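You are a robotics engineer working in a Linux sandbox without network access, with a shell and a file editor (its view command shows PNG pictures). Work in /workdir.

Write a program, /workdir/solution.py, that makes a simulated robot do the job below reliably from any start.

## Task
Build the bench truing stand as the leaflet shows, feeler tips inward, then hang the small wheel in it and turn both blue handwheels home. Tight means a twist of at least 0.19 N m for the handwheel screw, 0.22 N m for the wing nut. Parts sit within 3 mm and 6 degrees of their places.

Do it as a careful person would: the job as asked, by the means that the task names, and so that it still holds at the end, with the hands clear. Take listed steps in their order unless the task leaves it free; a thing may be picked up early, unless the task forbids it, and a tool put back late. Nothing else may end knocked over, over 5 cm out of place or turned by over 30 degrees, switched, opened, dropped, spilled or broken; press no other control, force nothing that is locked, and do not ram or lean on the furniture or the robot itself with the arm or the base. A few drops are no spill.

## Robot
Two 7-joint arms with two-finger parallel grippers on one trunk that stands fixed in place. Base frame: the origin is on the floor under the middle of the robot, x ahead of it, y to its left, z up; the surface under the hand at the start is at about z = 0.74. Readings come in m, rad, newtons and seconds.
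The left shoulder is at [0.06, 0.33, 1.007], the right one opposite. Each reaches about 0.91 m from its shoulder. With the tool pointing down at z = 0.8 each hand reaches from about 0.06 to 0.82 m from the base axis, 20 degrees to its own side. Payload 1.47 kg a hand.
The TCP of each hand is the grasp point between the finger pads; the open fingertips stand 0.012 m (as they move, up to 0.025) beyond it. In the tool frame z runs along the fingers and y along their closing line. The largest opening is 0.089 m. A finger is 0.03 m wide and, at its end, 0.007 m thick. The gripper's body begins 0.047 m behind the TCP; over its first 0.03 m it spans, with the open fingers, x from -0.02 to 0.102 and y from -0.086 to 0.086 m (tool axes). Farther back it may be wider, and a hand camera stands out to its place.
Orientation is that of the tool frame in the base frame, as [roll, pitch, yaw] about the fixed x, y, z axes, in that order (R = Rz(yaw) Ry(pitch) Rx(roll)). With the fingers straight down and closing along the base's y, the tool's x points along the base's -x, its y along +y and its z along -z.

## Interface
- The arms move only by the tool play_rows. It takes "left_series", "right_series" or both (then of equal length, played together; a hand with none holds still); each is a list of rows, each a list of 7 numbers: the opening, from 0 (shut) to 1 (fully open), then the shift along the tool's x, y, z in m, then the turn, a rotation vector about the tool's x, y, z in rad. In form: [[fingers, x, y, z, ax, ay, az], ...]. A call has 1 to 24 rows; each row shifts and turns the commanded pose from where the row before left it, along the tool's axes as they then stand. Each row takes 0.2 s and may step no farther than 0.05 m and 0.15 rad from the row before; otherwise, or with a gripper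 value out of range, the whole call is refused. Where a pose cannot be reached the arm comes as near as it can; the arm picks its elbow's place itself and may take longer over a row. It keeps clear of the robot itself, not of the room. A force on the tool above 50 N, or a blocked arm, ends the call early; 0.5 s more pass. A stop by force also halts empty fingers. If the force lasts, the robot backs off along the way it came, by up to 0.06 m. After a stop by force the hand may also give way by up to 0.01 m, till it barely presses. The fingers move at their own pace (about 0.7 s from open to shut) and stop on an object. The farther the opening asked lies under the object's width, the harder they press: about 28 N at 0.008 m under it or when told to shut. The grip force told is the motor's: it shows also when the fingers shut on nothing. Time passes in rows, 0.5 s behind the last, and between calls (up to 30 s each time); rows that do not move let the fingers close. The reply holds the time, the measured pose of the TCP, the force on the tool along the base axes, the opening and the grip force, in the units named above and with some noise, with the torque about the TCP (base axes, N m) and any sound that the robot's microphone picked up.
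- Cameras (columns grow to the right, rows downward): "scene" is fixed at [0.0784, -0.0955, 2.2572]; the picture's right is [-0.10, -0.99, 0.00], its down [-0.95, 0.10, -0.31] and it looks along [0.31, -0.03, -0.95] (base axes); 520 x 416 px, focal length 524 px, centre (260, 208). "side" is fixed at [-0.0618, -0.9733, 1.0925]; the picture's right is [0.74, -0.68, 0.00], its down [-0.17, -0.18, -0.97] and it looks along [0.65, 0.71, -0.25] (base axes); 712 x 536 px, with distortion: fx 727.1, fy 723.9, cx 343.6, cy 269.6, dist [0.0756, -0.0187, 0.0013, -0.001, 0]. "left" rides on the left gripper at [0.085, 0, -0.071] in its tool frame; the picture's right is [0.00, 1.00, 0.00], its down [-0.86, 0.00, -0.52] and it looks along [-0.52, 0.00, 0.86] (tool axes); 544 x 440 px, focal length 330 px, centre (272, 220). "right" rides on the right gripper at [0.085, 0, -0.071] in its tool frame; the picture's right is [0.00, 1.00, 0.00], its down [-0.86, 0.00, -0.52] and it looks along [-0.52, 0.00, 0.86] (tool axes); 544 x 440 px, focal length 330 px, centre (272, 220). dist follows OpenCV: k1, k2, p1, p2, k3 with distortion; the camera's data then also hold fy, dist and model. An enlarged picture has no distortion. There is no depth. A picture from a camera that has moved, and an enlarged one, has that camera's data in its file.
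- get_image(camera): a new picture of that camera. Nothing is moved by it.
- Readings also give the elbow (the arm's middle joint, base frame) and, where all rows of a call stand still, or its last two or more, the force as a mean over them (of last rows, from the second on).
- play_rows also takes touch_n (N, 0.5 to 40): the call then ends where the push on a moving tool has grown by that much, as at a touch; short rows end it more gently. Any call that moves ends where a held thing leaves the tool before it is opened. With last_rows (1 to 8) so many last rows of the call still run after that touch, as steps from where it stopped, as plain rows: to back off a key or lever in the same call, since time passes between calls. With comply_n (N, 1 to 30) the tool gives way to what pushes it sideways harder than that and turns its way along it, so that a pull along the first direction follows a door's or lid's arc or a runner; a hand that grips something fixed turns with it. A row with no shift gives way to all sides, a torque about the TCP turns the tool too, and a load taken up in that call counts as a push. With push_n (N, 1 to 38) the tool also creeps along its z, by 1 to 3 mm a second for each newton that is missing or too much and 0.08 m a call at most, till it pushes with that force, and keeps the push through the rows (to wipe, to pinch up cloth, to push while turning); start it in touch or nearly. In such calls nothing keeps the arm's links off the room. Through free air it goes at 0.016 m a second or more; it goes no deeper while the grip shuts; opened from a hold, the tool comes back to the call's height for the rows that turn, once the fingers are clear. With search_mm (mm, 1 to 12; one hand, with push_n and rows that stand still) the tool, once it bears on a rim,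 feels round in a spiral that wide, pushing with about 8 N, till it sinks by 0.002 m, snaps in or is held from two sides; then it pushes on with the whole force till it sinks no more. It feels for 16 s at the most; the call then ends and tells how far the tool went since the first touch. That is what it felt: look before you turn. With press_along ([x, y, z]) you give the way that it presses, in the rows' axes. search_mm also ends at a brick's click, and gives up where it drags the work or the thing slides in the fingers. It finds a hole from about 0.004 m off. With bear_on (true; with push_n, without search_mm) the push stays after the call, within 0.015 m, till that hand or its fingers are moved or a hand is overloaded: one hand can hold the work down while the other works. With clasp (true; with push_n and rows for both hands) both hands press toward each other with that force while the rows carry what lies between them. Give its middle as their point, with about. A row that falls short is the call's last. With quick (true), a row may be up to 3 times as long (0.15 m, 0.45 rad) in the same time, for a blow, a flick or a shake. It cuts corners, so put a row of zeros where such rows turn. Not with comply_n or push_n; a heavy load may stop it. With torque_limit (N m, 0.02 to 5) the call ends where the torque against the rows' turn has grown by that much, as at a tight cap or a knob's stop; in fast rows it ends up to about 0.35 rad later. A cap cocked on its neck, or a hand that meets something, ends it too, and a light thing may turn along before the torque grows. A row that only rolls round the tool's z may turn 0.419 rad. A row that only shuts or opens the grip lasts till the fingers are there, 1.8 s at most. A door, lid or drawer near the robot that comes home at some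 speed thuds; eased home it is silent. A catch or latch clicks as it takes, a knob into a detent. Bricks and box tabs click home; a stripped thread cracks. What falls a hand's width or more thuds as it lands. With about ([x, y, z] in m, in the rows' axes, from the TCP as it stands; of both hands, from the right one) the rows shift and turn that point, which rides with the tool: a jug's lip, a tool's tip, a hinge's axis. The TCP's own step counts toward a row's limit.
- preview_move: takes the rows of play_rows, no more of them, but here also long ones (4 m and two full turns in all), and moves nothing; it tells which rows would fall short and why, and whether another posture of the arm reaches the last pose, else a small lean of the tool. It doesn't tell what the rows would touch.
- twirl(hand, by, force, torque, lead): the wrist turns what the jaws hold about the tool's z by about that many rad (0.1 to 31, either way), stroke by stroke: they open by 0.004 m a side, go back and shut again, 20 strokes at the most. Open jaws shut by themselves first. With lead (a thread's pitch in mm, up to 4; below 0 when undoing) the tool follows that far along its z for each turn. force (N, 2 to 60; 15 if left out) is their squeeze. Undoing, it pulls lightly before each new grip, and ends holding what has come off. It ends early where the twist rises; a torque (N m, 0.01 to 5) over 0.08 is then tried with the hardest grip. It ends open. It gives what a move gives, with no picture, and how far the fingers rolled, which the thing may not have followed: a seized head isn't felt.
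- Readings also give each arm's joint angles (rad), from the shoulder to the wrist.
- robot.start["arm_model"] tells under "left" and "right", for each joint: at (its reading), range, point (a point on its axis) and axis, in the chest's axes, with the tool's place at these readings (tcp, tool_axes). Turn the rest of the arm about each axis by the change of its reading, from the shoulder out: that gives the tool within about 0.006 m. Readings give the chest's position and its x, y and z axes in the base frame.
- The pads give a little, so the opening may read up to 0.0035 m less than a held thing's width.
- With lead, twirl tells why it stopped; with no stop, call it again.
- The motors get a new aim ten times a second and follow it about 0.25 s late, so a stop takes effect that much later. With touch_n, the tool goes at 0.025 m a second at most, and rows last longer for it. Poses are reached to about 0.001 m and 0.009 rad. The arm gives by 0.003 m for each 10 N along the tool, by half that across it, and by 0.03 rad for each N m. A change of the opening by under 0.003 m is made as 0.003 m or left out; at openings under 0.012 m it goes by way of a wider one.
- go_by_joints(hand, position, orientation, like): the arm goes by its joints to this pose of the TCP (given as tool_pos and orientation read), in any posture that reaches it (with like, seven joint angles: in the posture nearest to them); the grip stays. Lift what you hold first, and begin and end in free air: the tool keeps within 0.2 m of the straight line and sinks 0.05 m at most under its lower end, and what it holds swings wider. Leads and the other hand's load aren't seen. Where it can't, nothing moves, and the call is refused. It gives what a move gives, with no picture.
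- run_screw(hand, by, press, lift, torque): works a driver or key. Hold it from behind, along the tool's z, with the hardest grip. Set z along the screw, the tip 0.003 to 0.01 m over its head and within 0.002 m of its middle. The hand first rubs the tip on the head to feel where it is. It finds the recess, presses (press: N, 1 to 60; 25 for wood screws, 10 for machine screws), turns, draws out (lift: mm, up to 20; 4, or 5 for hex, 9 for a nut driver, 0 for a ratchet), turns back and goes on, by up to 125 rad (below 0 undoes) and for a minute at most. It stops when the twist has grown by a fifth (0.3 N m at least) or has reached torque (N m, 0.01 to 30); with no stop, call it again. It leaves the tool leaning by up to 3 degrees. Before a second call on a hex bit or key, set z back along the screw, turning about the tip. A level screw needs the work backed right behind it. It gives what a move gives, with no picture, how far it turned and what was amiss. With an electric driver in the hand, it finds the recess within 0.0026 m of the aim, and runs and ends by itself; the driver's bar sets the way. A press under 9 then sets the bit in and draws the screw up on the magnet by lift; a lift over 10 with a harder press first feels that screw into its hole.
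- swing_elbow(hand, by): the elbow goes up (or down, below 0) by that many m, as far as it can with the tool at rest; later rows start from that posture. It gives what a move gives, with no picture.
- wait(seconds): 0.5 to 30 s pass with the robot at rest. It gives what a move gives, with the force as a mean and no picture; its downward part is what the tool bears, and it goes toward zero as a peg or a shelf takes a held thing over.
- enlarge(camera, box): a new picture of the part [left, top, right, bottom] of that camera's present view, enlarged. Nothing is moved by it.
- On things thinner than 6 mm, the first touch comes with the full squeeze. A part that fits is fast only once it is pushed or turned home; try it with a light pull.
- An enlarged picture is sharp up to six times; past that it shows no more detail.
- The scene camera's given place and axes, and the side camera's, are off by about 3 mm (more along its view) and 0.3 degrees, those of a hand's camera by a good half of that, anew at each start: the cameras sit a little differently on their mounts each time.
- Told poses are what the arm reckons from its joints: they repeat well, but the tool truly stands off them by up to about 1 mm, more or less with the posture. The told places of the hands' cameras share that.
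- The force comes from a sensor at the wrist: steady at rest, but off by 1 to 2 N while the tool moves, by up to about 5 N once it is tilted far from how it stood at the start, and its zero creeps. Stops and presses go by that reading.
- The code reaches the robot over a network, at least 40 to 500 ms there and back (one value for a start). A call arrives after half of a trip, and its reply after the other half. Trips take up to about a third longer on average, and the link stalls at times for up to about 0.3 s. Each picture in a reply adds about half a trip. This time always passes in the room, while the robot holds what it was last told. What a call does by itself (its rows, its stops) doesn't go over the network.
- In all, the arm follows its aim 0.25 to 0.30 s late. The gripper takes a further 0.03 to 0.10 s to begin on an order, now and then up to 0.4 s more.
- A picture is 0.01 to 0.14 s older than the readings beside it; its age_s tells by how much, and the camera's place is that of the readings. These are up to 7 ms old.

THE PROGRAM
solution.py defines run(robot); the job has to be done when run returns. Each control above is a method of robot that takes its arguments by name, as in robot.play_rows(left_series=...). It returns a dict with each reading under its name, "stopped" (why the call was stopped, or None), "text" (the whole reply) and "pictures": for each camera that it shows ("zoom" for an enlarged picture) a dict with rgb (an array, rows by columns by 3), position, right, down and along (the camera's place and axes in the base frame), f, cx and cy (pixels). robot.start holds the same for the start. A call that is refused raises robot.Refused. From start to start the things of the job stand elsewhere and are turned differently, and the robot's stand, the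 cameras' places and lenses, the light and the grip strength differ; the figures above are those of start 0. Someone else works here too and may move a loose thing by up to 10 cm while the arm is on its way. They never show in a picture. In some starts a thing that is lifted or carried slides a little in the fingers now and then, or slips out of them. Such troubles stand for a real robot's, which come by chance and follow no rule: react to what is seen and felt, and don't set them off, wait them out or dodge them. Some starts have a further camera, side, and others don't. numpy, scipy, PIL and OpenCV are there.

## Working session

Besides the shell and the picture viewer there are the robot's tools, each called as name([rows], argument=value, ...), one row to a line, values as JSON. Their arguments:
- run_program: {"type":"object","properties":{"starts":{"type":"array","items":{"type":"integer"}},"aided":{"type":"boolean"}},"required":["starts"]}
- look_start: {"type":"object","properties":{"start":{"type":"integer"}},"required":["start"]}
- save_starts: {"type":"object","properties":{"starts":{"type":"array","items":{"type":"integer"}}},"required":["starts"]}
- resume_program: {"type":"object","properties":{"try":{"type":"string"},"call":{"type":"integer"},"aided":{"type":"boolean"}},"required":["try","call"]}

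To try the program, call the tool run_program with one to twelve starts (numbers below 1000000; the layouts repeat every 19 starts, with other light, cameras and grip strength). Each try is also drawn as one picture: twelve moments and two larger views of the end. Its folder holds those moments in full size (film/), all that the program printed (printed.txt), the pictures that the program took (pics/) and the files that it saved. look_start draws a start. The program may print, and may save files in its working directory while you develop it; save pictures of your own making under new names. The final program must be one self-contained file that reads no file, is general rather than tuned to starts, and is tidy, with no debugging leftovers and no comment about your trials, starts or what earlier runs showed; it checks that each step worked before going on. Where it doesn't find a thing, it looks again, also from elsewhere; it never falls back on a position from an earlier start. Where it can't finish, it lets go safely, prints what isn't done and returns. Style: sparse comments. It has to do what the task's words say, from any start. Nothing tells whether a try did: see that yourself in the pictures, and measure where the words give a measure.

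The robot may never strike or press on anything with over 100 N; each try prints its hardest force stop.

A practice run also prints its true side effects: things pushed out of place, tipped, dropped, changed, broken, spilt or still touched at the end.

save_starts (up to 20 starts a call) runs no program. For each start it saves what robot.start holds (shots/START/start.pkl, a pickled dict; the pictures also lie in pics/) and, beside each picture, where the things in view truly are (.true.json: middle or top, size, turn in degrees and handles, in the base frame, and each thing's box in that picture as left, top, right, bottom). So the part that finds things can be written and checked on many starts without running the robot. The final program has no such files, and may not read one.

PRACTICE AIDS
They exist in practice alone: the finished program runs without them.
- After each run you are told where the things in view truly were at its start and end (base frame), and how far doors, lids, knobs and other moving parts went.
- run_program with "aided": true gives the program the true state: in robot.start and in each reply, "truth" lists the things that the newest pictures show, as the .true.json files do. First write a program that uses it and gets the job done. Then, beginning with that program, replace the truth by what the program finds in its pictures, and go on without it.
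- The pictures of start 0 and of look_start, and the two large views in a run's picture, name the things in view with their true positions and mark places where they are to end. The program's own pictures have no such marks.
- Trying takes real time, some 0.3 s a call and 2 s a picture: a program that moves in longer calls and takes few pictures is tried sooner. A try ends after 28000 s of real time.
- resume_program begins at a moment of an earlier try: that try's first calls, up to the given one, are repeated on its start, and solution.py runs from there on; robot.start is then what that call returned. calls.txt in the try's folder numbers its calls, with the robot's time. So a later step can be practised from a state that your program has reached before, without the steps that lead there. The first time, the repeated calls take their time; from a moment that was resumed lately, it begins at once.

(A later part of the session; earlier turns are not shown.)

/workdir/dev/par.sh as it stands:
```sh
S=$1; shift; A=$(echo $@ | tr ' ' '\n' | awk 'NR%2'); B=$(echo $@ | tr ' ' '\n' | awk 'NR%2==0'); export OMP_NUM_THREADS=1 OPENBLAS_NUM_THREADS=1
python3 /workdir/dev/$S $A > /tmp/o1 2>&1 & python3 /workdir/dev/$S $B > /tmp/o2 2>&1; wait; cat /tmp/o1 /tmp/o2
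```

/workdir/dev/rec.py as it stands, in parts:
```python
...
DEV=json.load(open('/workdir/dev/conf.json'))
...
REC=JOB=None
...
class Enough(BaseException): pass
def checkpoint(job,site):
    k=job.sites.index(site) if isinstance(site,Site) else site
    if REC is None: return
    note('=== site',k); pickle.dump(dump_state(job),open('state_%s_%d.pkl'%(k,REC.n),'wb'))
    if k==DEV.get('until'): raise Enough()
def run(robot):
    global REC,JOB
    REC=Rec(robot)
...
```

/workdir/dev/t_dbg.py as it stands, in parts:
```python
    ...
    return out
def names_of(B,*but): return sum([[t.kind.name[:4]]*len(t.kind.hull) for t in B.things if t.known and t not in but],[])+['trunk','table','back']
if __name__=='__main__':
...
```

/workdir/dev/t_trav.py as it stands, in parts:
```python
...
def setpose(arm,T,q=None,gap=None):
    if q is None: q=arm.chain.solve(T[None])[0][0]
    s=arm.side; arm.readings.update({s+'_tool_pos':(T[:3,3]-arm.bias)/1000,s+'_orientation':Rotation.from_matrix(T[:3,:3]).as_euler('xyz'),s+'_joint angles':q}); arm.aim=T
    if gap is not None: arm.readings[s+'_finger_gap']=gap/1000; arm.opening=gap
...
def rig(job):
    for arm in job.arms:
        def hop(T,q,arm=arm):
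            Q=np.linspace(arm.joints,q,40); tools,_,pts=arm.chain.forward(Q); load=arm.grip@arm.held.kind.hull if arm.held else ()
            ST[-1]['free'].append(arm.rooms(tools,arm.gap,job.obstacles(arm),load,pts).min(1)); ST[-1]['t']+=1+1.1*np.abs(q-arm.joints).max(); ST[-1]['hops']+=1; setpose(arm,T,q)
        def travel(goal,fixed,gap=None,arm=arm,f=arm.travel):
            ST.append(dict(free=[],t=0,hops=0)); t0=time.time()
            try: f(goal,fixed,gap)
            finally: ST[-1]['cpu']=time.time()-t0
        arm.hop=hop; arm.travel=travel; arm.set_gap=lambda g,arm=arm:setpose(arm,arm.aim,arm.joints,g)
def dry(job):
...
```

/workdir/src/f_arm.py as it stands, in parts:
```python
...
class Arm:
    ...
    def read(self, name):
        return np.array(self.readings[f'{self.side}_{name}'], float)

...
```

```bash
cd /workdir/dev; python3 - <<'E'
import re
s=open('rec.py').read()
s=s.replace("""    if k==DEV.get('until'): raise Enough()
""","""    if k==DEV.get('until'): raise Enough()
    if k=='trouble' and (job.failures>=DEV.get('cap',5) or REC.n>1300): print('CAPPED'); raise Enough()
""")
open('rec.py','w').write(s)
s=open('t_trav.py').read()
s=s.replace("arm.hop=hop; arm.travel=travel;","arm.move=lambda goal,pace=30,gap=None,arm=arm:setpose(arm,goal,gap=gap); arm.hop=hop; arm.travel=travel;")
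open('t_trav.py','w').write(s)
s=open('t_dbg.py').read()
s=s.replace("['trunk','table','back']","['trunk','trunkR','trunkL','table','back']")
open('t_dbg.py','w').write(s)
E
cat lib.py; cat t_mc.py; cd ..; echo '{}' > dev/conf.json; python3 build.py dev/rec.py; cd dev; time timeout 550 bash par.sh t_trav.py 037_start46 037_start49 037_start50 037_start54
```

```text
import sys,glob,pickle,json,time
sys.path.insert(0,'/workdir'); sys.path.insert(0,'/workdir/dev')
for f in sorted(glob.glob('/workdir/src/[a-z]_*.py')): exec(compile(open(f).read(),f,'exec'))
from mont import mont
np.set_printoptions(precision=2,suppress=True,linewidth=170)
def tool_of(rd,h): return pose(1000*np.array(rd[h+'_tool_pos']),Rotation.from_euler('xyz',rd[h+'_orientation']).as_matrix())
def load_shots(run):
    run=glob.glob(f'/workdir/runs/{run}*')[0]
    S=pickle.load(open(run+'/shots.pkl','rb'))
    fs=[f for f in sorted(glob.glob(run+'/pics/*.png'),key=lambda f:int(f.split('/')[-1].split('_')[0])) if not f.split('/')[-1].startswith('000_')]
    fs=fs[len(fs)-len(S):] if len(fs)>=len(S) else fs
    for s,f in zip(S,fs): s['pic']['rgb']=cv2.imread(f)[:,:,::-1].copy(); s['file']=f
    return S
def view_of(s,mount=MOUNT,white=(1,1,1)): return View(s['pic'],s['cam'],mount,white,1000*s['rd'][s['cam']+'_finger_gap'])
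def overlay(view,items,others=(),k=1,gamma=0.8):
    im=(255*np.clip(view.image/255,0,1)**gamma).astype(np.uint8)[:,:,::-1]
    im=cv2.resize(im,None,fx=k,fy=k,interpolation=cv2.INTER_CUBIC)
    for sh,T in items:
        i,o=visible_edges(sh,T,view,[x for x in list(items)+list(others) if x[1] is not T]+view.blocks)
        for (u,v),oo in zip(view.project(apply(T,sh.points[i])),o):
            cv2.circle(im,(int((u*k-.5)*8),int((v*k-.5)*8)),7,(255,0,255) if oo else (255,255,0),-1,cv2.LINE_AA,3)
    return im

def calibrated(S,n=7):
    W={h:white_of([s['pic'] for s in S[:n] if s['cam']==h]) for h in('left','right')}
    m=adjust([],[view_of(s,MOUNT,W[s['cam']]) for s in S[:n]],dict(left=MOUNT,right=MOUNT))
    return {h:(m[h],W[h]) for h in W}
def truth_of(start):
    from show_truth import truth
    return truth(start%19)
def job_of(state):
    if 'load_state' not in globals(): exec(open('/workdir/dev/rec.py').read(),globals())
    class R:
        class Refused(Exception): pass
        def preview_move(s,**k): return dict(text='ok')
    st=pickle.load(open(glob.glob('/workdir/runs/'+state)[0],'rb'))
    return load_state(R(),st)
from t_trav import *
import lib
RUNS=['031_start39','031_start40','031_start41','031_start42','031_start43','031_start45','028_start34','028_start35','028_start36','028_start37','028_start38','028_start44']
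def staged(rn,k):
    job=job_of(rn+'/state_0_*'); B=job.bench
    for site in job.sites[:k]:
        goal=B.base.pose@site.seat; th=min(B.loose(site.kind),key=lambda t:norm(t.middle-goal[:3,3])); site.thing=th; site.done=True
        th.seat=site.seat@(shift(0,0,-11)@turn(Z,rng.uniform(0,PI)) if site.kind is NUT else shift(0,0,-5) if site.kind is WASHER else np.eye(4)); th.pose=B.base.pose@th.seat
    for a in job.arms: setpose(a,a.berth)
    return job
def drop(job,site,rests=None):
    B=job.bench; kind=site.kind; goal=(B.base.pose@site.seat)[:3,3]; th=min(B.loose(kind),key=lambda t:norm(t.middle-goal))
    while 1:
        p=th.middle+(goal-th.middle)*np.clip(rng.uniform(-0.2,1.2),0,1)+rng.normal(0,25,3); rs=rests or kind.rests[bool(kind.stored):]; r=rng.integers(len(rs))
        z=B.ground(np.r_[p[:2],TABLE+35],th); T=level(*p[:2],z,rng.uniform(0,2*PI))@rs[r]
        if room(moved(T,1.5*Z)@kind.hull,B.hull(th)).min()>0 and p[0]>230: th.pose=T; return th,r
def solve(job,site,th):
    o=''
    for _ in range(4):
        E=job.ends(site,th); c=plan(job.arms,job.bench,th,np.array([e.cost[0] for e in E]))
        if c is None: return None
        take,put,place=c; o+=take.arm.side[0].upper()+str(site.kind.grips.index(take.grip))
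        if put is None: return o
        th.pose=place
    return None
def near(job,th):
    d=sorted((room(moved(th.pose,1.5*Z)@th.kind.hull,t.pose@t.kind.hull,60).min(),t.kind.name[:4]) for t in job.bench.things if t is not th and (t.pose@t.kind.hull)[:,2,3].max()>0)
    return ' '.join('%s%.0f'%(n,x) for x,n in d[:2])
if __name__=='__main__':
  for a in sys.argv[1:]:
    name,n=a.split(':'); rng=np.random.default_rng(5); ks=[k for k,s in enumerate(sites()) if s.kind.name.startswith(name)]; R=[]; t0=time.time(); bad=[]
    for i in range(int(n)):
        rn=RUNS[i%12]; k=rng.choice(ks); job=staged(rn,k); site=job.sites[k]; th,r=drop(job,site); T=th.pose; o=solve(job,site,th); R.append((r,o)); th.pose=T
        for d in range(3):
            if o is None:
                for st,way in drags(job.arms,job.bench,th):
                    T=moved(T,way); low=apply(T,site.kind.shape.corners)[:,2].min(); th.pose=T=moved(T,(job.bench.ground(np.r_[apply(T,site.kind.centre)[:2],low+2],th)-low)*Z); o=solve(job,site,th); th.pose=T; R[-1]=(r,o and 'D'+o); break
        if o is None: bad.append((rn,k,T)); print('   ',rn[-2:],k,'rest',r,th.middle.round(),'onbase',apply(inv(job.bench.base.pose),th.middle).round(),near(job,th),flush=True)
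    pickle.dump(bad,open('/tmp/bad_%s.pkl'%name,'wb'))
    print(name,'fail',{int(r):'%d+%dd/%d'%(sum(o is None for q,o in R if q==r),sum(o is not None and o[0]=='D' for q,o in R if q==r),sum(q==r for q,o in R)) for r in sorted({q for q,_ in R})},'%.0fs'%(time.time()-t0),flush=True)
46 up:L1 up:R4 ga:R0 wa:R4 wa:R0 wa:R0 wi:R49L3R0 wi:R28L0 wi:R29L0 fe:R4 fe:R5 wh:L3 ha:R10s1 ha:L10s1 | n 63 hops 150 t 267 cpu 15 max 0.6 [[-1.0, 4.0], [-0.0, 7.0]]
50 up:L3 up:R4 ga:R0 wa:R7 wa:R2 wa:R0 wi:R56R3L0 wi:R28R0 wi:R3L0 fe:R4 fe:R4 wh:L3 ha:L10s1 ha:R10s1 | n 59 hops 122 t 218 cpu 12 max 0.3 [[-1.0, 10.0], [-0.0, 18.0]]
[0 0s] back off 20 [-0.43  0.01  0.9 ] 4.52
49 up:L3 up:R4 ga:R0 wa:R4 wa:R0 wa:R0 wi:R3R0 wi:R3L0 wi:R3L0 fe:R4 fe:R4 wh:L3 ha:R10s1 ha:L10s1 | n 59 hops 124 t 227 cpu 11 max 0.4 [[-1.0, 14.0], [-1.0, 15.0]]
54 up:L3 up:R4 ga:R0 wa:R4 wa:R2 wa:R0 wi:R64L3R0 wi:R29L0 wi:R50L3L0 fe:R4 fe:R5 wh:L3 ha:L8s1 ha:L10s1 | n 63 hops 150 t 265 cpu 14 max 0.5 [[-0.0, 16.0], [-0.0, 4.0]]
real	0m53.061s
user	1m38.459s
sys	0m2.880s
```

run_program(starts=[58,59,60,61,62,63,65,68,69,73,75,76])

```text
start 58: the program ran to its end; ended at 373 s after 201 calls; force stops 6, the hardest at 74 N; side effects: stand build leaflet is still touched; picture: runs/038_start58/film.png
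truly, at the start (base frame, m): stand base middle [0.369, 0.045, 0.762], turned -91.0 degrees; stand upright middle [0.43, -0.244, 0.823], turned 3.0 degrees; stand upright middle [0.482, 0.346, 0.823], turned -3.0 degrees; stud washer middle [0.572, -0.325, 0.759], turned -93.0 degrees; stud washer middle [0.517, -0.322, 0.759], turned -93.0 degrees; stud washer middle [0.462, -0.319, 0.759], turned -93.0 degrees; gauge bar middle [0.286, -0.393, 0.751], turned 171.0 degrees; rim feeler middle [0.396, -0.371, 0.785], turned -3.0 degrees; rim feeler middle [0.399, -0.315, 0.785], turned -3.0 degrees; small spoked wheel middle [0.516, 0.465, 0.858], turned 175.0 degrees; wing nut middle [0.651, -0.202, 0.748], turned 145.0 degrees; wing nut middle [0.64, -0.356, 0.748], turned 138.0 degrees; wing nut middle [0.603, -0.419, 0.748], turned 50.0 degrees; handwheel screw middle [0.305, -0.211, 0.773], turned -161.0 degrees; handwheel screw middle [0.294, 0.349, 0.773], turned -18.0 degrees; leaflet middle [0.597, 0.09, 0.873], turned -90.0 degrees
truly, at the end (base frame, m): stand base middle [0.369, 0.045, 0.762], turned -91.0 degrees; stand upright middle [0.427, -0.066, 0.849], turned -100.0 degrees; stand upright middle [0.432, 0.152, 0.849], turned 98.0 degrees; stud washer middle [0.289, 0.046, 0.773], turned -106.0 degrees; stud washer middle [0.426, -0.106, 0.773], turned -136.0 degrees; stud washer middle [0.433, 0.194, 0.773], turned -31.0 degrees; gauge bar middle [0.327, 0.046, 0.777], turned -91.0 degrees; rim feeler middle [0.396, -0.371, 0.785], turned -3.0 degrees; rim feeler middle [0.399, -0.315, 0.785], turned -3.0 degrees; small spoked wheel middle [0.516, 0.465, 0.858], turned 175.0 degrees; wing nut middle [0.64, -0.356, 0.748], turned 138.0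 degrees; wing nut middle [0.603, -0.419, 0.748], turned 50.0 degrees; handwheel screw middle [0.305, -0.211, 0.773], turned -161.0 degrees; handwheel screw middle [0.294, 0.349, 0.773], turned -18.0 degrees; leaflet middle [0.615, 0.072, 0.885], turned -73.0 degrees; wing nut board middle [0.486, -0.348, 0.754], turned -93.0 degrees
CAPPED

start 59: the program ran to its end; ended at 1238 s after 663 calls; force stops 0; side effects: none; picture: runs/038_start59/film.png
truly, at the start (base frame, m): stand base middle [0.497, 0.088, 0.762], turned -91.0 degrees; stand upright middle [0.591, -0.186, 0.823], turned 10.0 degrees; stand upright middle [0.547, 0.35, 0.823], turned 17.0 degrees; stud washer middle [0.665, -0.267, 0.759], turned -90.0 degrees; stud washer middle [0.61, -0.267, 0.759], turned -90.0 degrees; stud washer middle [0.555, -0.267, 0.759], turned -90.0 degrees; gauge bar middle [0.469, -0.439, 0.751], turned 32.0 degrees; rim feeler middle [0.491, -0.323, 0.785], turned 0.0 degrees; rim feeler middle [0.491, -0.267, 0.785], turned 0.0 degrees; small spoked wheel middle [0.628, 0.497, 0.858], turned -176.0 degrees; wing nut middle [0.69, -0.163, 0.748], turned 73.0 degrees; wing nut middle [0.725, -0.324, 0.748], turned 124.0 degrees; wing nut middle [0.336, -0.246, 0.748], turned 86.0 degrees; handwheel screw middle [0.403, -0.234, 0.773], turned 178.0 degrees; handwheel screw middle [0.392, 0.353, 0.773], turned 21.0 degrees; screw cradle middle [0.401, -0.241, 0.758], turned -99.0 degrees
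truly, at the end (base frame, m): stand base middle [0.496, 0.088, 0.762], turned -91.0 degrees; stand upright middle [0.555, -0.022, 0.849], turned 96.0 degrees; stand upright middle [0.558, 0.197, 0.849], turned -88.0 degrees; stud washer middle [0.417, 0.089, 0.773], turned -92.0 degrees; stud washer middle [0.559, 0.237, 0.773], turned -47.0 degrees; gauge bar middle [0.454, 0.089, 0.777], turned -91.0 degrees; rim feeler middle [0.496, 0.059, 0.807], turned -91.0 degrees; rim feeler middle [0.496, 0.116, 0.807], turned 89.0 degrees; small spoked wheel middle [0.556, 0.087, 0.916], turned -1.0 degrees; wing nut middle [0.559, 0.238, 0.785], turned 114.0 degrees; wing nut middle [0.416, 0.09, 0.785], turned -131.0 degrees; wing nut middle [0.554, -0.062, 0.785], turned -141.0 degrees; handwheel screw middle [0.555, 0.0, 0.916], turned -1.0 degrees; handwheel screw middle [0.558, 0.175, 0.916], turned -1.0 degrees; screw cradle middle [0.391, 0.36, 0.758], turned 103.0 degrees

start 60: the program ran to its end; ended at 1546 s after 732 calls; force stops 1, the hardest at 50 N; side effects: none; picture: runs/038_start60/film.png
truly, at the start (base frame, m): stand base middle [0.426, -0.02, 0.762], turned -93.0 degrees; stand upright middle [0.466, -0.268, 0.823], turned -2.0 degrees; stand upright middle [0.488, 0.278, 0.823], turned -28.0 degrees; stud washer middle [0.632, -0.374, 0.759], turned -92.0 degrees; stud washer middle [0.577, -0.372, 0.759], turned -92.0 degrees; stud washer middle [0.522, -0.37, 0.759], turned -92.0 degrees; gauge bar middle [0.33, -0.43, 0.751], turned -39.0 degrees; rim feeler middle [0.456, -0.423, 0.785], turned -2.0 degrees; rim feeler middle [0.459, -0.367, 0.785], turned -2.0 degrees; small spoked wheel middle [0.522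, 0.43, 0.858], turned -164.0 degrees; wing nut middle [0.699, -0.39, 0.748], turned -81.0 degrees; wing nut middle [0.569, -0.45, 0.758], turned 11.0 degrees; wing nut middle [0.439, -0.516, 0.748], turned 77.0 degrees; handwheel screw middle [0.356, -0.282, 0.773], turned -172.0 degrees; handwheel screw middle [0.321, 0.276, 0.773], turned -17.0 degrees; leaflet middle [0.68, 0.023, 0.873], turned -93.0 degrees
truly, at the end (base frame, m): stand base middle [0.426, -0.021, 0.762], turned -93.0 degrees; stand upright middle [0.481, -0.133, 0.849], turned 90.0 degrees; stand upright middle [0.492, 0.086, 0.849], turned -95.0 degrees; stud washer middle [0.347, -0.017, 0.773], turned -156.0 degrees; stud washer middle [0.478, -0.174, 0.773], turned 100.0 degrees; stud washer middle [0.494, 0.126, 0.773], turned 177.0 degrees; gauge bar middle [0.384, -0.018, 0.777], turned -93.0 degrees; rim feeler middle [0.425, -0.049, 0.807], turned -93.0 degrees; rim feeler middle [0.428, 0.008, 0.807], turned 87.0 degrees; small spoked wheel middle [0.486, -0.024, 0.916], turned -3.0 degrees; wing nut middle [0.494, 0.126, 0.785], turned 124.0 degrees; wing nut middle [0.479, -0.173, 0.785], turned -153.0 degrees; wing nut middle [0.346, -0.016, 0.785], turned 139.0 degrees; handwheel screw middle [0.482, -0.112, 0.916], turned -3.0 degrees; handwheel screw middle [0.491, 0.065, 0.916], turned 177.0 degrees; wheel chock middle [0.521, 0.43, 0.761], turned -74.0 degrees

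start 61: the program ran to its end; ended at 1979 s after 1060 calls; force stops 2, the hardest at 50 N; side effects: none; picture: runs/038_start61/film.png
truly, at the start (base frame, m): stand base middle [0.421, 0.112, 0.762], turned -90.0 degrees; stand upright middle [0.611, -0.175, 0.823], turned 0.0 degrees; stand upright middle [0.524, 0.386, 0.823], turned 24.0 degrees; stud washer middle [0.615, -0.267, 0.759], turned -90.0 degrees; stud washer middle [0.56, -0.267, 0.759], turned -90.0 degrees; stud washer middle [0.505, -0.267, 0.759], turned -90.0 degrees; gauge bar middle [0.334, -0.401, 0.751], turned 36.0 degrees; rim feeler middle [0.441, -0.323, 0.785], turned 0.0 degrees; rim feeler middle [0.441, -0.267, 0.785], turned 0.0 degrees; small spoked wheel middle [0.464, 0.528, 0.858], turned 175.0 degrees; wing nut middle [0.646, -0.378, 0.748], turned -168.0 degrees; wing nut middle [0.427, -0.224, 0.748], turned 131.0 degrees; wing nut middle [0.67, -0.242, 0.748], turned -71.0 degrees; handwheel screw middle [0.309, -0.152, 0.773], turned -179.0 degrees; handwheel screw middle [0.35, 0.369, 0.773], turned 3.0 degrees; screw cradle middle [0.307, -0.158, 0.758], turned -97.0 degrees
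truly, at the end (base frame, m): stand base middle [0.42, 0.111, 0.762], turned -90.0 degrees; stand upright middle [0.48, 0.003, 0.849], turned 94.0 degrees; stand upright middle [0.48, 0.221, 0.849], turned -91.0 degrees; stud washer middle [0.34, 0.112, 0.773], turned -165.0 degrees; stud washer middle [0.48, 0.261, 0.773], turned -45.0 degrees; gauge bar middle [0.378, 0.111, 0.777], turned -90.0 degrees; rim feeler middle [0.42, 0.083, 0.807], turned -90.0 degrees; rim feeler middle [0.419, 0.139, 0.807], turned 90.0 degrees; small spoked wheel middle [0.48, 0.112, 0.916], turned 0.0 degrees; wing nut middle [0.34, 0.111, 0.785], turned 124.0 degrees; wing nut middle [0.48, 0.262, 0.785], turned -63.0 degrees; wing nut middle [0.481, -0.038, 0.785], turned 40.0 degrees; handwheel screw middle [0.48, 0.024, 0.916], turned 0.0 degrees; handwheel screw middle [0.48, 0.199, 0.916], turned -180.0 degrees; wheel chock middle [0.464, 0.528, 0.761], turned -96.0 degrees; screw cradle middle [0.34, 0.378, 0.758], turned 72.0 degrees

start 62: the program ran to its end; ended at 1865 s after 956 calls; force stops 2, the hardest at 50 N; side effects: none; picture: runs/038_start62/film.png
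truly, at the start (base frame, m): stand base middle [0.419, 0.001, 0.762], turned -85.0 degrees; stand upright middle [0.546, -0.3, 0.823], turned 2.0 degrees; stand upright middle [0.658, 0.243, 0.823], turned 1.0 degrees; stud washer middle [0.615, -0.367, 0.759], turned -90.0 degrees; stud washer middle [0.56, -0.367, 0.759], turned -90.0 degrees; stud washer middle [0.505, -0.367, 0.759], turned -90.0 degrees; gauge bar middle [0.337, -0.418, 0.751], turned 73.0 degrees; rim feeler middle [0.441, -0.423, 0.785], turned 0.0 degrees; rim feeler middle [0.441, -0.367, 0.785], turned 0.0 degrees; small spoked wheel middle [0.537, 0.407, 0.858], turned -157.0 degrees; wing nut middle [0.432, -0.493, 0.748], turned 69.0 degrees; wing nut middle [0.425, -0.27, 0.748], turned 79.0 degrees; wing nut middle [0.687, -0.314, 0.748], turned -165.0 degrees; handwheel screw middle [0.331, -0.269, 0.773], turned 167.0 degrees; handwheel screw middle [0.361, 0.269, 0.773], turned 5.0 degrees; leaflet middle [0.672, -0.009, 0.873], turned -92.0 degrees
truly, at the end (base frame, m): stand base middle [0.419, 0.001, 0.762], turned -85.0 degrees; stand upright middle [0.488, -0.103, 0.849], turned 94.0 degrees; stand upright middle [0.469, 0.115, 0.849], turned -93.0 degrees; stud washer middle [0.465, 0.156, 0.773], turned -74.0 degrees; stud washer middle [0.339, -0.006, 0.773], turned 47.0 degrees; stud washer middle [0.491, -0.143, 0.773], turned 147.0 degrees; gauge bar middle [0.377, -0.002, 0.777], turned -85.0 degrees; rim feeler middle [0.421, -0.027, 0.807], turned -85.0 degrees; rim feeler middle [0.417, 0.029, 0.807], turned 95.0 degrees; small spoked wheel middle [0.48, 0.006, 0.916], turned -176.0 degrees; wing nut middle [0.339, -0.006, 0.785], turned 122.0 degrees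; wing nut middle [0.466, 0.155, 0.785], turned 133.0 degrees; wing nut middle [0.491, -0.144, 0.785], turned 13.0 degrees; handwheel screw middle [0.486, -0.082, 0.916], turned 5.0 degrees; handwheel screw middle [0.472, 0.094, 0.916], turned -174.0 degrees; wheel chock middle [0.537, 0.407, 0.761], turned -68.0 degrees
truly, parts that move: light switch rocker turns from -7 (shut) to 7 (open) degrees: 7 at the start, 7 to 7 on the way, 7 at the end

start 63: the program ran to its end; ended at 1132 s after 594 calls; force stops 0; side effects: none; picture: runs/038_start63/film.png
truly, at the start (base frame, m): stand base middle [0.486, 0.09, 0.762], turned 80.0 degrees; stand upright middle [0.597, -0.175, 0.823], turned 9.0 degrees; stand upright middle [0.646, 0.34, 0.823], turned 2.0 degrees; stud washer middle [0.666, -0.265, 0.759], turned -87.0 degrees; stud washer middle [0.611, -0.267, 0.759], turned -87.0 degrees; stud washer middle [0.556, -0.27, 0.759], turned -87.0 degrees; gauge bar middle [0.383, -0.338, 0.751], turned -56.0 degrees; rim feeler middle [0.495, -0.329, 0.785], turned 3.0 degrees; rim feeler middle [0.493, -0.273, 0.785], turned 3.0 degrees; small spoked wheel middle [0.682, 0.489, 0.858], turned 177.0 degrees; wing nut middle [0.707, -0.162, 0.748], turned -127.0 degrees; wing nut middle [0.569, -0.396, 0.748], turned -138.0 degrees; wing nut middle [0.486, -0.219, 0.748], turned -134.0 degrees; handwheel screw middle [0.356, -0.183, 0.773], turned -176.0 degrees; handwheel screw middle [0.487, 0.428, 0.773], turned -9.0 degrees; screw cradle middle [0.355, -0.19, 0.758], turned -93.0 degrees
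truly, at the end (base frame, m): stand base middle [0.486, 0.09, 0.762], turned 80.0 degrees; stand upright middle [0.408, -0.007, 0.849], turned 72.0 degrees; stand upright middle [0.446, 0.209, 0.849], turned -99.0 degrees; stud washer middle [0.565, 0.075, 0.773], turned 138.0 degrees; stud washer middle [0.453, 0.248, 0.773], turned -175.0 degrees; stud washer middle [0.4, -0.046, 0.773], turned -11.0 degrees; gauge bar middle [0.527, 0.083, 0.777], turned 80.0 degrees; rim feeler middle [0.491, 0.118, 0.807], turned 80.0 degrees; rim feeler middle [0.481, 0.062, 0.807], turned -100.0 degrees; small spoked wheel middle [0.427, 0.101, 0.916], turned 170.0 degrees; wing nut middle [0.454, 0.248, 0.785], turned -70.0 degrees; wing nut middle [0.565, 0.076, 0.785], turned -136.0 degrees; wing nut middle [0.4, -0.047, 0.785], turned -154.0 degrees; handwheel screw middle [0.411, 0.008, 0.916], turned 169.0 degrees; handwheel screw middle [0.487, 0.428, 0.773], turned -9.0 degrees; screw cradle middle [0.356, -0.19, 0.758], turned -93.0 degrees
CAPPED

start 65: the program ran to its end; ended at 1516 s after 847 calls; force stops 0; side effects: none; picture: runs/038_start65/film.png
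truly, at the start (base frame, m): stand base middle [0.409, 0.041, 0.762], turned -90.0 degrees; stand upright middle [0.55, -0.232, 0.823], turned 11.0 degrees; stand upright middle [0.521, 0.317, 0.823], turned -6.0 degrees; stud washer middle [0.619, -0.319, 0.759], turned -63.0 degrees; stud washer middle [0.57, -0.344, 0.759], turned -63.0 degrees; stud washer middle [0.521, -0.369, 0.759], turned -63.0 degrees; gauge bar middle [0.316, -0.371, 0.751], turned 1.0 degrees; rim feeler middle [0.49, -0.449, 0.785], turned 27.0 degrees; rim feeler middle [0.465, -0.399, 0.785], turned 27.0 degrees; small spoked wheel middle [0.478, 0.469, 0.858], turned 147.0 degrees; wing nut middle [0.457, -0.345, 0.748], turned 80.0 degrees; wing nut middle [0.687, -0.362, 0.748], turned -78.0 degrees; wing nut middle [0.353, -0.468, 0.748], turned 6.0 degrees; handwheel screw middle [0.276, -0.221, 0.773], turned 168.0 degrees; handwheel screw middle [0.288, 0.32, 0.773], turned 28.0 degrees; leaflet middle [0.643, 0.049, 0.873], turned -91.0 degrees
truly, at the end (base frame, m): stand base middle [0.409, 0.041, 0.762], turned -90.0 degrees; stand upright middle [0.469, -0.068, 0.849], turned 98.0 degrees; stand upright middle [0.469, 0.151, 0.849], turned -87.0 degrees; stud washer middle [0.469, 0.191, 0.773], turned -15.0 degrees; stud washer middle [0.469, -0.109, 0.773], turned 106.0 degrees; stud washer middle [0.329, 0.042, 0.773], turned -3.0 degrees; gauge bar middle [0.367, 0.041, 0.777], turned -90.0 degrees; rim feeler middle [0.409, 0.012, 0.807], turned -90.0 degrees; rim feeler middle [0.41, 0.069, 0.807], turned 90.0 degrees; small spoked wheel middle [0.468, 0.042, 0.916], turned 0.0 degrees; wing nut middle [0.469, 0.191, 0.785], turned -50.0 degrees; wing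 nut middle [0.469, -0.109, 0.785], turned -153.0 degrees; wing nut middle [0.329, 0.041, 0.785], turned -156.0 degrees; handwheel screw middle [0.469, -0.047, 0.916], turned 0.0 degrees; handwheel screw middle [0.469, 0.13, 0.916], turned 180.0 degrees; wheel chock middle [0.478, 0.468, 0.761], turned -123.0 degrees

start 68: the program ran to its end; ended at 1435 s after 710 calls; force stops 0; side effects: none; picture: runs/038_start68/film.png
truly, at the start (base frame, m): stand base middle [0.449, 0.017, 0.762], turned -92.0 degrees; stand upright middle [0.549, -0.217, 0.823], turned -4.0 degrees; stand upright middle [0.5, 0.27, 0.823], turned 21.0 degrees; stud washer middle [0.586, -0.332, 0.759], turned -86.0 degrees; stud washer middle [0.531, -0.336, 0.759], turned -86.0 degrees; stud washer middle [0.476, -0.339, 0.759], turned -86.0 degrees; gauge bar middle [0.318, -0.402, 0.751], turned -1.0 degrees; rim feeler middle [0.416, -0.399, 0.785], turned 4.0 degrees; rim feeler middle [0.412, -0.343, 0.785], turned 4.0 degrees; small spoked wheel middle [0.555, 0.456, 0.858], turned -148.0 degrees; wing nut middle [0.528, -0.471, 0.748], turned -157.0 degrees; wing nut middle [0.443, -0.225, 0.748], turned 179.0 degrees; wing nut middle [0.651, -0.252, 0.748], turned -116.0 degrees; handwheel screw middle [0.307, -0.238, 0.773], turned -169.0 degrees; handwheel screw middle [0.327, 0.291, 0.773], turned 14.0 degrees; screw cradle middle [0.306, -0.245, 0.758], turned -87.0 degrees
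truly, at the end (base frame, m): stand base middle [0.449, 0.017, 0.762], turned -92.0 degrees; stand upright middle [0.505, -0.095, 0.849], turned 88.0 degrees; stand upright middle [0.513, 0.123, 0.849], turned -91.0 degrees; stud washer middle [0.369, 0.019, 0.773], turned -169.0 degrees; stud washer middle [0.515, 0.164, 0.773], turned 176.0 degrees; stud washer middle [0.503, -0.136, 0.773], turned 42.0 degrees; gauge bar middle [0.407, 0.018, 0.777], turned -92.0 degrees; rim feeler middle [0.448, -0.012, 0.807], turned -92.0 degrees; rim feeler middle [0.451, 0.044, 0.807], turned 87.0 degrees; small spoked wheel middle [0.509, 0.014, 0.916], turned 178.0 degrees; wing nut middle [0.369, 0.02, 0.785], turned 37.0 degrees; wing nut middle [0.514, 0.164, 0.785], turned -55.0 degrees; wing nut middle [0.503, -0.135, 0.785], turned 38.0 degrees; handwheel screw middle [0.506, -0.073, 0.916], turned -1.0 degrees; handwheel screw middle [0.512, 0.102, 0.916], turned -3.0 degrees; screw cradle middle [0.327, 0.298, 0.758], turned 96.0 degrees

start 69: the program ran to its end; ended at 1270 s after 710 calls; force stops 1, the hardest at 50 N; side effects: none; picture: runs/038_start69/film.png
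truly, at the start (base frame, m): stand base middle [0.559, 0.017, 0.762], turned -90.0 degrees; stand upright middle [0.664, -0.213, 0.823], turned 2.0 degrees; stand upright middle [0.603, 0.256, 0.823], turned -10.0 degrees; stud washer middle [0.715, -0.317, 0.759], turned -90.0 degrees; stud washer middle [0.66, -0.317, 0.759], turned -90.0 degrees; stud washer middle [0.605, -0.317, 0.759], turned -90.0 degrees; gauge bar middle [0.434, -0.448, 0.751], turned -13.0 degrees; rim feeler middle [0.541, -0.373, 0.785], turned 0.0 degrees; rim feeler middle [0.541, -0.317, 0.785], turned 0.0 degrees; small spoked wheel middle [0.628, 0.468, 0.858], turned -152.0 degrees; wing nut middle [0.692, -0.44, 0.748], turned 43.0 degrees; wing nut middle [0.812, -0.34, 0.748], turned -85.0 degrees; wing nut middle [0.6, -0.273, 0.748], turned -149.0 degrees; handwheel screw middle [0.435, -0.271, 0.773], turned 151.0 degrees; handwheel screw middle [0.445, 0.282, 0.773], turned -16.0 degrees; screw cradle middle [0.431, -0.276, 0.758], turned -126.0 degrees
truly, at the end (base frame, m): stand base middle [0.559, 0.017, 0.762], turned -90.0 degrees; stand upright middle [0.618, -0.092, 0.849], turned 88.0 degrees; stand upright middle [0.62, 0.127, 0.849], turned -91.0 degrees; stud washer middle [0.479, 0.018, 0.773], turned 119.0 degrees; stud washer middle [0.618, -0.133, 0.773], turned 44.0 degrees; stud washer middle [0.619, 0.166, 0.773], turned 15.0 degrees; gauge bar middle [0.517, 0.018, 0.777], turned -91.0 degrees; rim feeler middle [0.559, -0.011, 0.807], turned -91.0 degrees; rim feeler middle [0.559, 0.046, 0.807], turned 89.0 degrees; small spoked wheel middle [0.62, 0.018, 0.916], turned 179.0 degrees; wing nut middle [0.479, 0.018, 0.785], turned 36.0 degrees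; wing nut middle [0.618, -0.133, 0.785], turned 40.0 degrees; wing nut middle [0.62, 0.167, 0.785], turned -62.0 degrees; handwheel screw middle [0.618, -0.071, 0.916], turned 0.0 degrees; handwheel screw middle [0.62, 0.106, 0.916], turned -180.0 degrees; screw cradle middle [0.449, 0.288, 0.758], turned 66.0 degrees

start 73: the program ran to its end; ended at 1548 s after 718 calls; force stops 1, the hardest at 50 N; side effects: none; picture: runs/038_start73/film.png
truly, at the start (base frame, m): stand base middle [0.425, 0.056, 0.762], turned -85.0 degrees; stand upright middle [0.479, -0.213, 0.823], turned -3.0 degrees; stand upright middle [0.537, 0.295, 0.823], turned 4.0 degrees; stud washer middle [0.624, -0.292, 0.759], turned -72.0 degrees; stud washer middle [0.572, -0.31, 0.759], turned -72.0 degrees; stud washer middle [0.519, -0.327, 0.759], turned -72.0 degrees; gauge bar middle [0.341, -0.411, 0.751], turned 14.0 degrees; rim feeler middle [0.476, -0.4, 0.785], turned 18.0 degrees; rim feeler middle [0.459, -0.347, 0.785], turned 18.0 degrees; small spoked wheel middle [0.641, 0.439, 0.858], turned 162.0 degrees; wing nut middle [0.589, -0.342, 0.758], turned 28.0 degrees; wing nut middle [0.642, -0.236, 0.748], turned -68.0 degrees; wing nut middle [0.713, -0.367, 0.748], turned -174.0 degrees; handwheel screw middle [0.355, -0.264, 0.773], turned -162.0 degrees; handwheel screw middle [0.391, 0.373, 0.773], turned -7.0 degrees; leaflet middle [0.674, 0.033, 0.873], turned -93.0 degrees
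truly, at the end (base frame, m): stand base middle [0.425, 0.055, 0.762], turned -85.0 degrees; stand upright middle [0.494, -0.05, 0.849], turned 98.0 degrees; stand upright middle [0.476, 0.17, 0.849], turned -93.0 degrees; stud washer middle [0.473, 0.209, 0.773], turned -176.0 degrees; stud washer middle [0.497, -0.09, 0.773], turned -115.0 degrees; stud washer middle [0.346, 0.049, 0.773], turned 34.0 degrees; gauge bar middle [0.383, 0.052, 0.777], turned -86.0 degrees; rim feeler middle [0.427, 0.027, 0.807], turned -86.0 degrees; rim feeler middle [0.423, 0.083, 0.807], turned 94.0 degrees; small spoked wheel middle [0.484, 0.061, 0.916], turned 4.0 degrees; wing nut middle [0.497, -0.09, 0.785], turned 31.0 degrees; wing nut middle [0.473, 0.21, 0.785], turned -60.0 degrees; wing nut middle [0.345, 0.049, 0.785], turned 33.0 degrees; handwheel screw middle [0.492, -0.029, 0.916], turned 5.0 degrees; handwheel screw middle [0.478, 0.149, 0.916], turned -175.0 degrees; screw cradle middle [0.394, 0.379, 0.758], turned 76.0 degrees
truly, parts that move: light switch rocker turns from -7 (shut) to 7 (open) degrees: 7 at the start, 7 to 7 on the way, 7 at the end

start 75: the program ran to its end; ended at 1428 s after 654 calls; force stops 0; side effects: none; picture: runs/038_start75/film.png
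truly, at the start (base frame, m): stand base middle [0.42, 0.073, 0.762], turned -90.0 degrees; stand upright middle [0.522, -0.182, 0.823], turned -13.0 degrees; stand upright middle [0.49, 0.339, 0.823], turned -11.0 degrees; stud washer middle [0.628, -0.263, 0.759], turned -91.0 degrees; stud washer middle [0.573, -0.263, 0.759], turned -91.0 degrees; stud washer middle [0.518, -0.262, 0.759], turned -91.0 degrees; gauge bar middle [0.334, -0.405, 0.751], turned 12.0 degrees; rim feeler middle [0.453, -0.317, 0.785], turned -1.0 degrees; rim feeler middle [0.454, -0.261, 0.785], turned -1.0 degrees; small spoked wheel middle [0.47, 0.524, 0.858], turned 177.0 degrees; wing nut middle [0.428, -0.387, 0.748], turned -161.0 degrees; wing nut middle [0.597, -0.412, 0.748], turned 67.0 degrees; wing nut middle [0.654, -0.408, 0.748], turned -21.0 degrees; handwheel screw middle [0.364, -0.233, 0.773], turned -162.0 degrees; handwheel screw middle [0.362, 0.379, 0.773], turned 39.0 degrees; screw cradle middle [0.364, -0.24, 0.758], turned -79.0 degrees
truly, at the end (base frame, m): stand base middle [0.42, 0.074, 0.762], turned -90.0 degrees; stand upright middle [0.481, -0.036, 0.849], turned 94.0 degrees; stand upright middle [0.48, 0.183, 0.849], turned -90.0 degrees; stud washer middle [0.34, 0.073, 0.773], turned -46.0 degrees; stud washer middle [0.481, -0.076, 0.773], turned 104.0 degrees; stud washer middle [0.48, 0.224, 0.773], turned -135.0 degrees; gauge bar middle [0.378, 0.073, 0.777], turned -90.0 degrees; rim feeler middle [0.421, 0.045, 0.807], turned -91.0 degrees; rim feeler middle [0.42, 0.101, 0.807], turned 90.0 degrees; small spoked wheel middle [0.48, 0.073, 0.916], turned 0.0 degrees; wing nut middle [0.48, 0.224, 0.785], turned -50.0 degrees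; wing nut middle [0.48, -0.076, 0.785], turned 41.0 degrees; wing nut middle [0.34, 0.073, 0.785], turned 120.0 degrees; handwheel screw middle [0.481, -0.015, 0.916], turned 0.0 degrees; handwheel screw middle [0.48, 0.162, 0.916], turned -180.0 degrees; screw cradle middle [0.359, 0.385, 0.758], turned 122.0 degrees

start 76: the program ran to its end; ended at 1180 s after 665 calls; force stops 0; side effects: none; picture: runs/038_start76/film.png
truly, at the start (base frame, m): stand base middle [0.55, -0.122, 0.762], turned -86.0 degrees; stand upright middle [0.651, -0.384, 0.823], turned -11.0 degrees; stand upright middle [0.713, 0.159, 0.823], turned -5.0 degrees; stud washer middle [0.715, -0.467, 0.759], turned -90.0 degrees; stud washer middle [0.66, -0.467, 0.759], turned -90.0 degrees; stud washer middle [0.605, -0.467, 0.759], turned -90.0 degrees; gauge bar middle [0.434, -0.578, 0.751], turned 152.0 degrees; rim feeler middle [0.541, -0.523, 0.785], turned 0.0 degrees; rim feeler middle [0.541, -0.467, 0.785], turned 0.0 degrees; small spoked wheel middle [0.72, 0.303, 0.858], turned 157.0 degrees; wing nut middle [0.556, -0.397, 0.748], turned 100.0 degrees; wing nut middle [0.777, -0.415, 0.748], turned -34.0 degrees; wing nut middle [0.674, -0.585, 0.748], turned 49.0 degrees; handwheel screw middle [0.449, -0.411, 0.773], turned -169.0 degrees; handwheel screw middle [0.532, 0.197, 0.773], turned -15.0 degrees; screw cradle middle [0.448, -0.418, 0.758], turned -87.0 degrees
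truly, at the end (base frame, m): stand base middle [0.55, -0.122, 0.762], turned -86.0 degrees; stand upright middle [0.618, -0.227, 0.849], turned 94.0 degrees; stand upright middle [0.603, -0.009, 0.849], turned -89.0 degrees; stud washer middle [0.471, -0.127, 0.773], turned -12.0 degrees; stud washer middle [0.621, -0.267, 0.773], turned 49.0 degrees; stud washer middle [0.601, 0.032, 0.773], turned -176.0 degrees; gauge bar middle [0.509, -0.125, 0.777], turned -86.0 degrees; rim feeler middle [0.552, -0.149, 0.807], turned -86.0 degrees; rim feeler middle [0.549, -0.094, 0.807], turned 94.0 degrees; small spoked wheel middle [0.611, -0.118, 0.916], turned 4.0 degrees; wing nut middle [0.6, 0.032, 0.785], turned 122.0 degrees; wing nut middle [0.621, -0.267, 0.785], turned 26.0 degrees; wing nut middle [0.471, -0.127, 0.785], turned 31.0 degrees; handwheel screw middle [0.617, -0.205, 0.916], turned 4.0 degrees; handwheel screw middle [0.605, -0.03, 0.916], turned -176.0 degrees; screw cradle middle [0.449, -0.418, 0.758], turned -87.0 degrees
```

```bash
cd /workdir; cat lg; for s in 58 59 60 61 62 63 65 68 69 73 75 76; do echo "== $s"; grep -h "TROUBLE\|stuck\|tow \|drag \|blocked\|limit\|50 N\|reply" runs/038_start$s/log.txt | grep -v "torque" | cut -c1-200 | head -24; done
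```

```text
#!/usr/bin/env python3
# lg RUN [from to] [width]
import sys,glob,re
a=sys.argv[1:]; f=glob.glob('/workdir/runs/'+a[0].replace(':','_start')+('' if ':' in a[0] else '*')+'/log.txt')[0]
lo,hi=(int(a[1]),int(a[2])) if len(a)>2 else (0,1e9); w=int(a[3]) if len(a)>3 else 150; n=0; last=None; seen=set()
for l in open(f):
    m=re.match(r'\[(\d+) (\d+)s\] *(.*)',l)
    if m: n=int(m[1]); t=m[3]
    elif l.startswith('    ') or not l.strip(' ~^\n'): continue
    else: t=l.strip()
    t=re.sub(r" *\{'stops so far.*",'',t).strip()
    if t in('reply play_rows','reply go_by_joints','reply get_image') or t.endswith('): touch') or t.startswith(('File ','elbow')) or (n,t[:40]) in seen: continue
    seen.add((n,t[:40]))
    if not lo<=n<=hi or 'get_image' in t or 'torque grew' in t or t.startswith('stroke') and 'ALL' not in a: continue
    t=re.sub(r'(\d\.\d)\d+(?=[ \]])',r'\1',t) if 0 else t
    t=re.sub(r'\[[^\[\]]*\]',lambda x:'('+' '.join('%g'%round(float(v),1) if re.match(r'^-?[\d.]+(e.*)?$',v) else v for v in x[0][1:-1].replace(',',' ').split())+')',t).replace('reply play_rows stopped in ','').replace('it sank and bears again, or is held from two sides','sank')[:w]
    print(('' if n==last else '\n%d '%n)+t,end='; '); last=n
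print()
== 58
[164 301s]   reply play_rows stopped in row 2 (right hand): it sank and bears again, or is held from two sides  
[196 350s]   reply go_by_joints stopped (right hand): the force on the tool passed its limit at 50 N (the readings are from after the stop)  
[196 350s] TROUBLE the right arm did not arrive (stopped (right hand): the force on the tool passed its limit at 50 N (the readings are from after the stop); the commanded pose is now the measured one
[197 354s]   reply go_by_joints stopped (right hand): the force on the tool passed its limit at 50 N (the readings are from after the stop)  
[197 354s] TROUBLE the right arm did not arrive (stopped (right hand): the force on the tool passed its limit at 50 N (the readings are from after the stop); the commanded pose is now the measured one
[198 357s]   reply go_by_joints stopped (right hand): the force on the tool passed its limit at 55 N (the readings are from after the stop)  
[198 357s] TROUBLE the right arm did not arrive (stopped (right hand): the force on the tool passed its limit at 55 N (the readings are from after the stop); the commanded pose is now the measured one
[199 363s]   reply go_by_joints stopped (right hand): the force on the tool passed its limit at 74 N (the readings are from after the stop)  
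[199 363s] TROUBLE the right arm did not arrive (stopped (right hand): the force on the tool passed its limit at 74 N (the readings are from after the stop); the commanded pose is now the measured one
[200 370s]   reply go_by_joints stopped (right hand): the force on the tool passed its limit at 57 N (the readings are from after the stop)  
[200 370s] TROUBLE the right arm did not arrive (stopped (right hand): the force on the tool passed its limit at 57 N (the readings are from after the stop); the commanded pose is now the measured one
[201 373s]   reply go_by_joints stopped (right hand): the force on the tool passed its limit at 51 N (the readings are from after the stop)  
[201 373s] TROUBLE the right arm did not arrive (stopped (right hand): the force on the tool passed its limit at 51 N (the readings are from after the stop); the commanded pose is now the measured one
== 59
[123 218s]   reply play_rows stopped in row 2 (left hand): it sank and bears again, or is held from two sides  
== 60
[117 234s]   reply play_rows stopped in row 2 (right hand): it sank and bears again, or is held from two sides  
[150 300s]   reply play_rows   
[174 340s]   reply play_rows stopped in row 2 (right hand): it sank and bears again, or is held from two sides  
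[219 418s]   reply play_rows stopped in row 1 (right hand): the force on the tool passed its limit at 50 N (the readings are from after the stop)  
[502 1072s]   reply play_rows stopped in row 9 (left hand): the held thing left the tool  
[502 1072s] TROUBLE the wing nut has left the fingers
== 61
[127 231s]   reply play_rows stopped in row 2 (left hand): it sank and bears again, or is held from two sides  
[331 615s]   reply go_by_joints stopped (left hand): the held thing left the tool {'heard': 'thud'} 
[331 615s] TROUBLE the wing nut has left the fingers
[377 692s]   reply play_rows stopped in row 3 (left hand): the force on the tool passed its limit at 50 N (the readings are from after the stop)  
[377 692s] TROUBLE the left arm did not arrive (stopped in row 3 (left hand): the force on the tool passed its limit at 50 N (the readings are from after the stop); the commanded pose is now the measu
[383 702s]   reply play_rows stopped in row 2 (left hand): the force on the tool passed its limit at 50 N (the readings are from after the stop)  
[383 702s] TROUBLE the left arm did not arrive (stopped in row 2 (left hand): the force on the tool passed its limit at 50 N (the readings are from after the stop); the commanded pose is now the measu
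[393 719s] blocked [6.95 2.71 7.41]
[407 742s] drag [47.63 27.5   0.  ] [ 0.16  0.15 -0.83]
[431 793s] drag [47.63 27.5   0.  ] [-0.2   0.13 -2.26]
[469 868s] drag [47.63 27.5   0.  ] [-0.56  0.72 -0.95]
[486 900s] drag [-55.   0.   0.] [ 0.81  0.11 -1.07]
[510 944s] drag [-55.   0.   0.] [ 0.46 -0.17 -1.15]
[513 950s] TROUBLE the wing nut cannot be taken
[557 1034s] drag [47.63 27.5   0.  ] [ 0.48  0.16 -1.18]
[574 1065s] drag [47.63 27.5   0.  ] [-0.31  0.65  0.  ]
[750 1396s]   reply go_by_joints stopped (right hand): the held thing left the tool  
[750 1396s] TROUBLE the wing nut has left the fingers
[863 1616s]   reply play_rows stopped in row 2 (left hand): it sank and bears again, or is held from two sides  
== 62
[52 133s]   reply play_rows   
[370 690s]   reply play_rows stopped in row 6 (right hand): the force on the tool passed its limit at 50 N (the readings are from after the stop)  
[411 751s]   reply play_rows stopped in row 1 (right hand): the force on the tool passed its limit at 50 N (the readings are from after the stop)  
== 63
[594 1132s] TROUBLE the left arm does not reach so far
[594 1132s] TROUBLE the left arm does not reach so far
[594 1132s] TROUBLE the left arm does not reach so far
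[594 1132s] TROUBLE the left arm does not reach so far
[594 1132s] TROUBLE the left arm does not reach so far
[594 1132s] TROUBLE the left arm does not reach so far
== 65
[90 164s]   reply play_rows stopped in row 2 (right hand): it sank and bears again, or is held from two sides  
[299 528s]   reply play_rows stopped in row 1 (right hand): the held thing left the tool  
[612 1102s] blocked [ 3.85 -6.05 20.06]
[623 1116s] drag [-47.63 -27.5    0.  ] [ 0.58 -0.01 -0.26]
== 68
[88 181s]   reply play_rows stopped in row 2 (right hand): it sank and bears again, or is held from two sides  
[209 372s]   reply play_rows stopped in row 5 (right hand): the held thing left the tool  
[209 372s] TROUBLE the wing nut has left the fingers
[471 950s]   reply play_rows stopped in row 14 (left hand): the held thing left the tool  
[471 950s] TROUBLE the wing nut has left the fingers
== 69
[98 174s]   reply play_rows stopped in row 2 (right hand): it sank and bears again, or is held from two sides  
[152 248s]   reply play_rows stopped in row 2 (right hand): it sank and bears again, or is held from two sides  
[220 352s]   reply play_rows stopped in row 1 (right hand): the force on the tool passed its limit at 50 N (the readings are from after the stop)  
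[687 1237s] TROUBLE the handwheel does not come tight
== 73
[87 188s]   reply play_rows stopped in row 2 (right hand): it sank and bears again, or is held from two sides  
[211 399s]   reply play_rows stopped in row 1 (left hand): the force on the tool passed its limit at 50 N (the readings are from after the stop)  
== 75
[92 202s]   reply play_rows stopped in row 2 (right hand): it sank and bears again, or is held from two sides  
[144 295s]   reply play_rows stopped in row 2 (right hand): it sank and bears again, or is held from two sides  
[377 815s]   reply play_rows stopped in row 5 (right hand): the held thing left the tool  
[377 815s] TROUBLE the wing nut has left the fingers
== 76
[93 167s]   reply play_rows stopped in row 2 (right hand): it sank and bears again, or is held from two sides  
```

```bash
cd /workdir; ./lg 038:58 150 210 230 ALL
```

```text
151 gripped washer 23.10 (0.3 0 -0.2) (0.2 0 0.2); 
155 held 0.63 0.52 (-0.5 -0.1 0) (-0 0.1 0); stand 0.52 (-0.2 1.6 0.1) -0.16; aim (0.1 2.1 1.1); 
157 held 0.68 0.61 (0 -0.2 0.1) (0 0.1 0); stand 0.57 (-0.5 -0.8 -0.7) 0.15; aim (-0.3 -0.8 -0.7); 
163 in 7.29 (0.7 -0.2 7.3) (0.2 -0.2 0.1); 
164 row 2 (right hand): sank; felt -2.21 (0.1 -0.3 -2.2) (0 0 0.1); 
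167 stand 0.47 (-0.6 -0.8 -1.4) -0.03; mounted 0.74 0.09 0.00 (0.4 0.6 1) 0.93; === site 5; plan washer right 0 True; 
169 relocate washer 0.70 (-0 0.5 -0) 0.01; 
178 gripped washer 23.10 (0.2 -0.4 -0.1) (-0.2 0.1 0); 
183 held 0.62 0.54 (-0.2 -0.1 -0) (-0 0 0); stand 0.71 (0.9 1.4 -0.1) -0.03; aim (1 1.6 1.2); 
185 held 0.66 0.58 (0.2 -0.2 -0) (-0.1 -0.1 -0); stand 0.64 (-0.2 -0.5 -0.5) -0.06; aim (0.1 -0.8 -0.4); 
190 in -1.40 (-0.4 0.5 -1.4) (0.1 0 0.3); 
193 stand 0.64 (0.1 -0 -0.7) 0.12; mounted 0.76 0.39 0.00 (0.1 1 2.3) 1.33; === site 6; plan wing nut right 3 False; 
196 reply go_by_joints stopped (right hand): the force on the tool passed its limit at 50 N (the readings are from after the stop); TROUBLE the right arm did not arrive (stopped (right hand): the force on the tool passed its limit at 50 N (the readings are from after the stop); the commanded pose is now the measured one); === site trouble; plan wing nut right 3 False; 
197 reply go_by_joints stopped (right hand): the force on the tool passed its limit at 50 N (the readings are from after the stop); TROUBLE the right arm did not arrive (stopped (right hand): the force on the tool passed its limit at 50 N (the readings are from after the stop); the commanded pose is now the measured one); === site trouble; plan wing nut right 3 False; 
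198 reply go_by_joints stopped (right hand): the force on the tool passed its limit at 55 N (the readings are from after the stop); TROUBLE the right arm did not arrive (stopped (right hand): the force on the tool passed its limit at 55 N (the readings are from after the stop); the commanded pose is now the measured one); === site trouble; plan wing nut right 3 False; 
199 reply go_by_joints stopped (right hand): the force on the tool passed its limit at 74 N (the readings are from after the stop); TROUBLE the right arm did not arrive (stopped (right hand): the force on the tool passed its limit at 74 N (the readings are from after the stop); the commanded pose is now the measured one); === site trouble; plan wing nut right 19 False; 
200 reply go_by_joints stopped (right hand): the force on the tool passed its limit at 57 N (the readings are from after the stop); TROUBLE the right arm did not arrive (stopped (right hand): the force on the tool passed its limit at 57 N (the readings are from after the stop); the commanded pose is now the measured one); === site trouble; plan wing nut right 3 False; 
201 reply go_by_joints stopped (right hand): the force on the tool passed its limit at 51 N (the readings are from after the stop); TROUBLE the right arm did not arrive (stopped (right hand): the force on the tool passed its limit at 51 N (the readings are from after the stop); the commanded pose is now the measured one); === site trouble; 
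```

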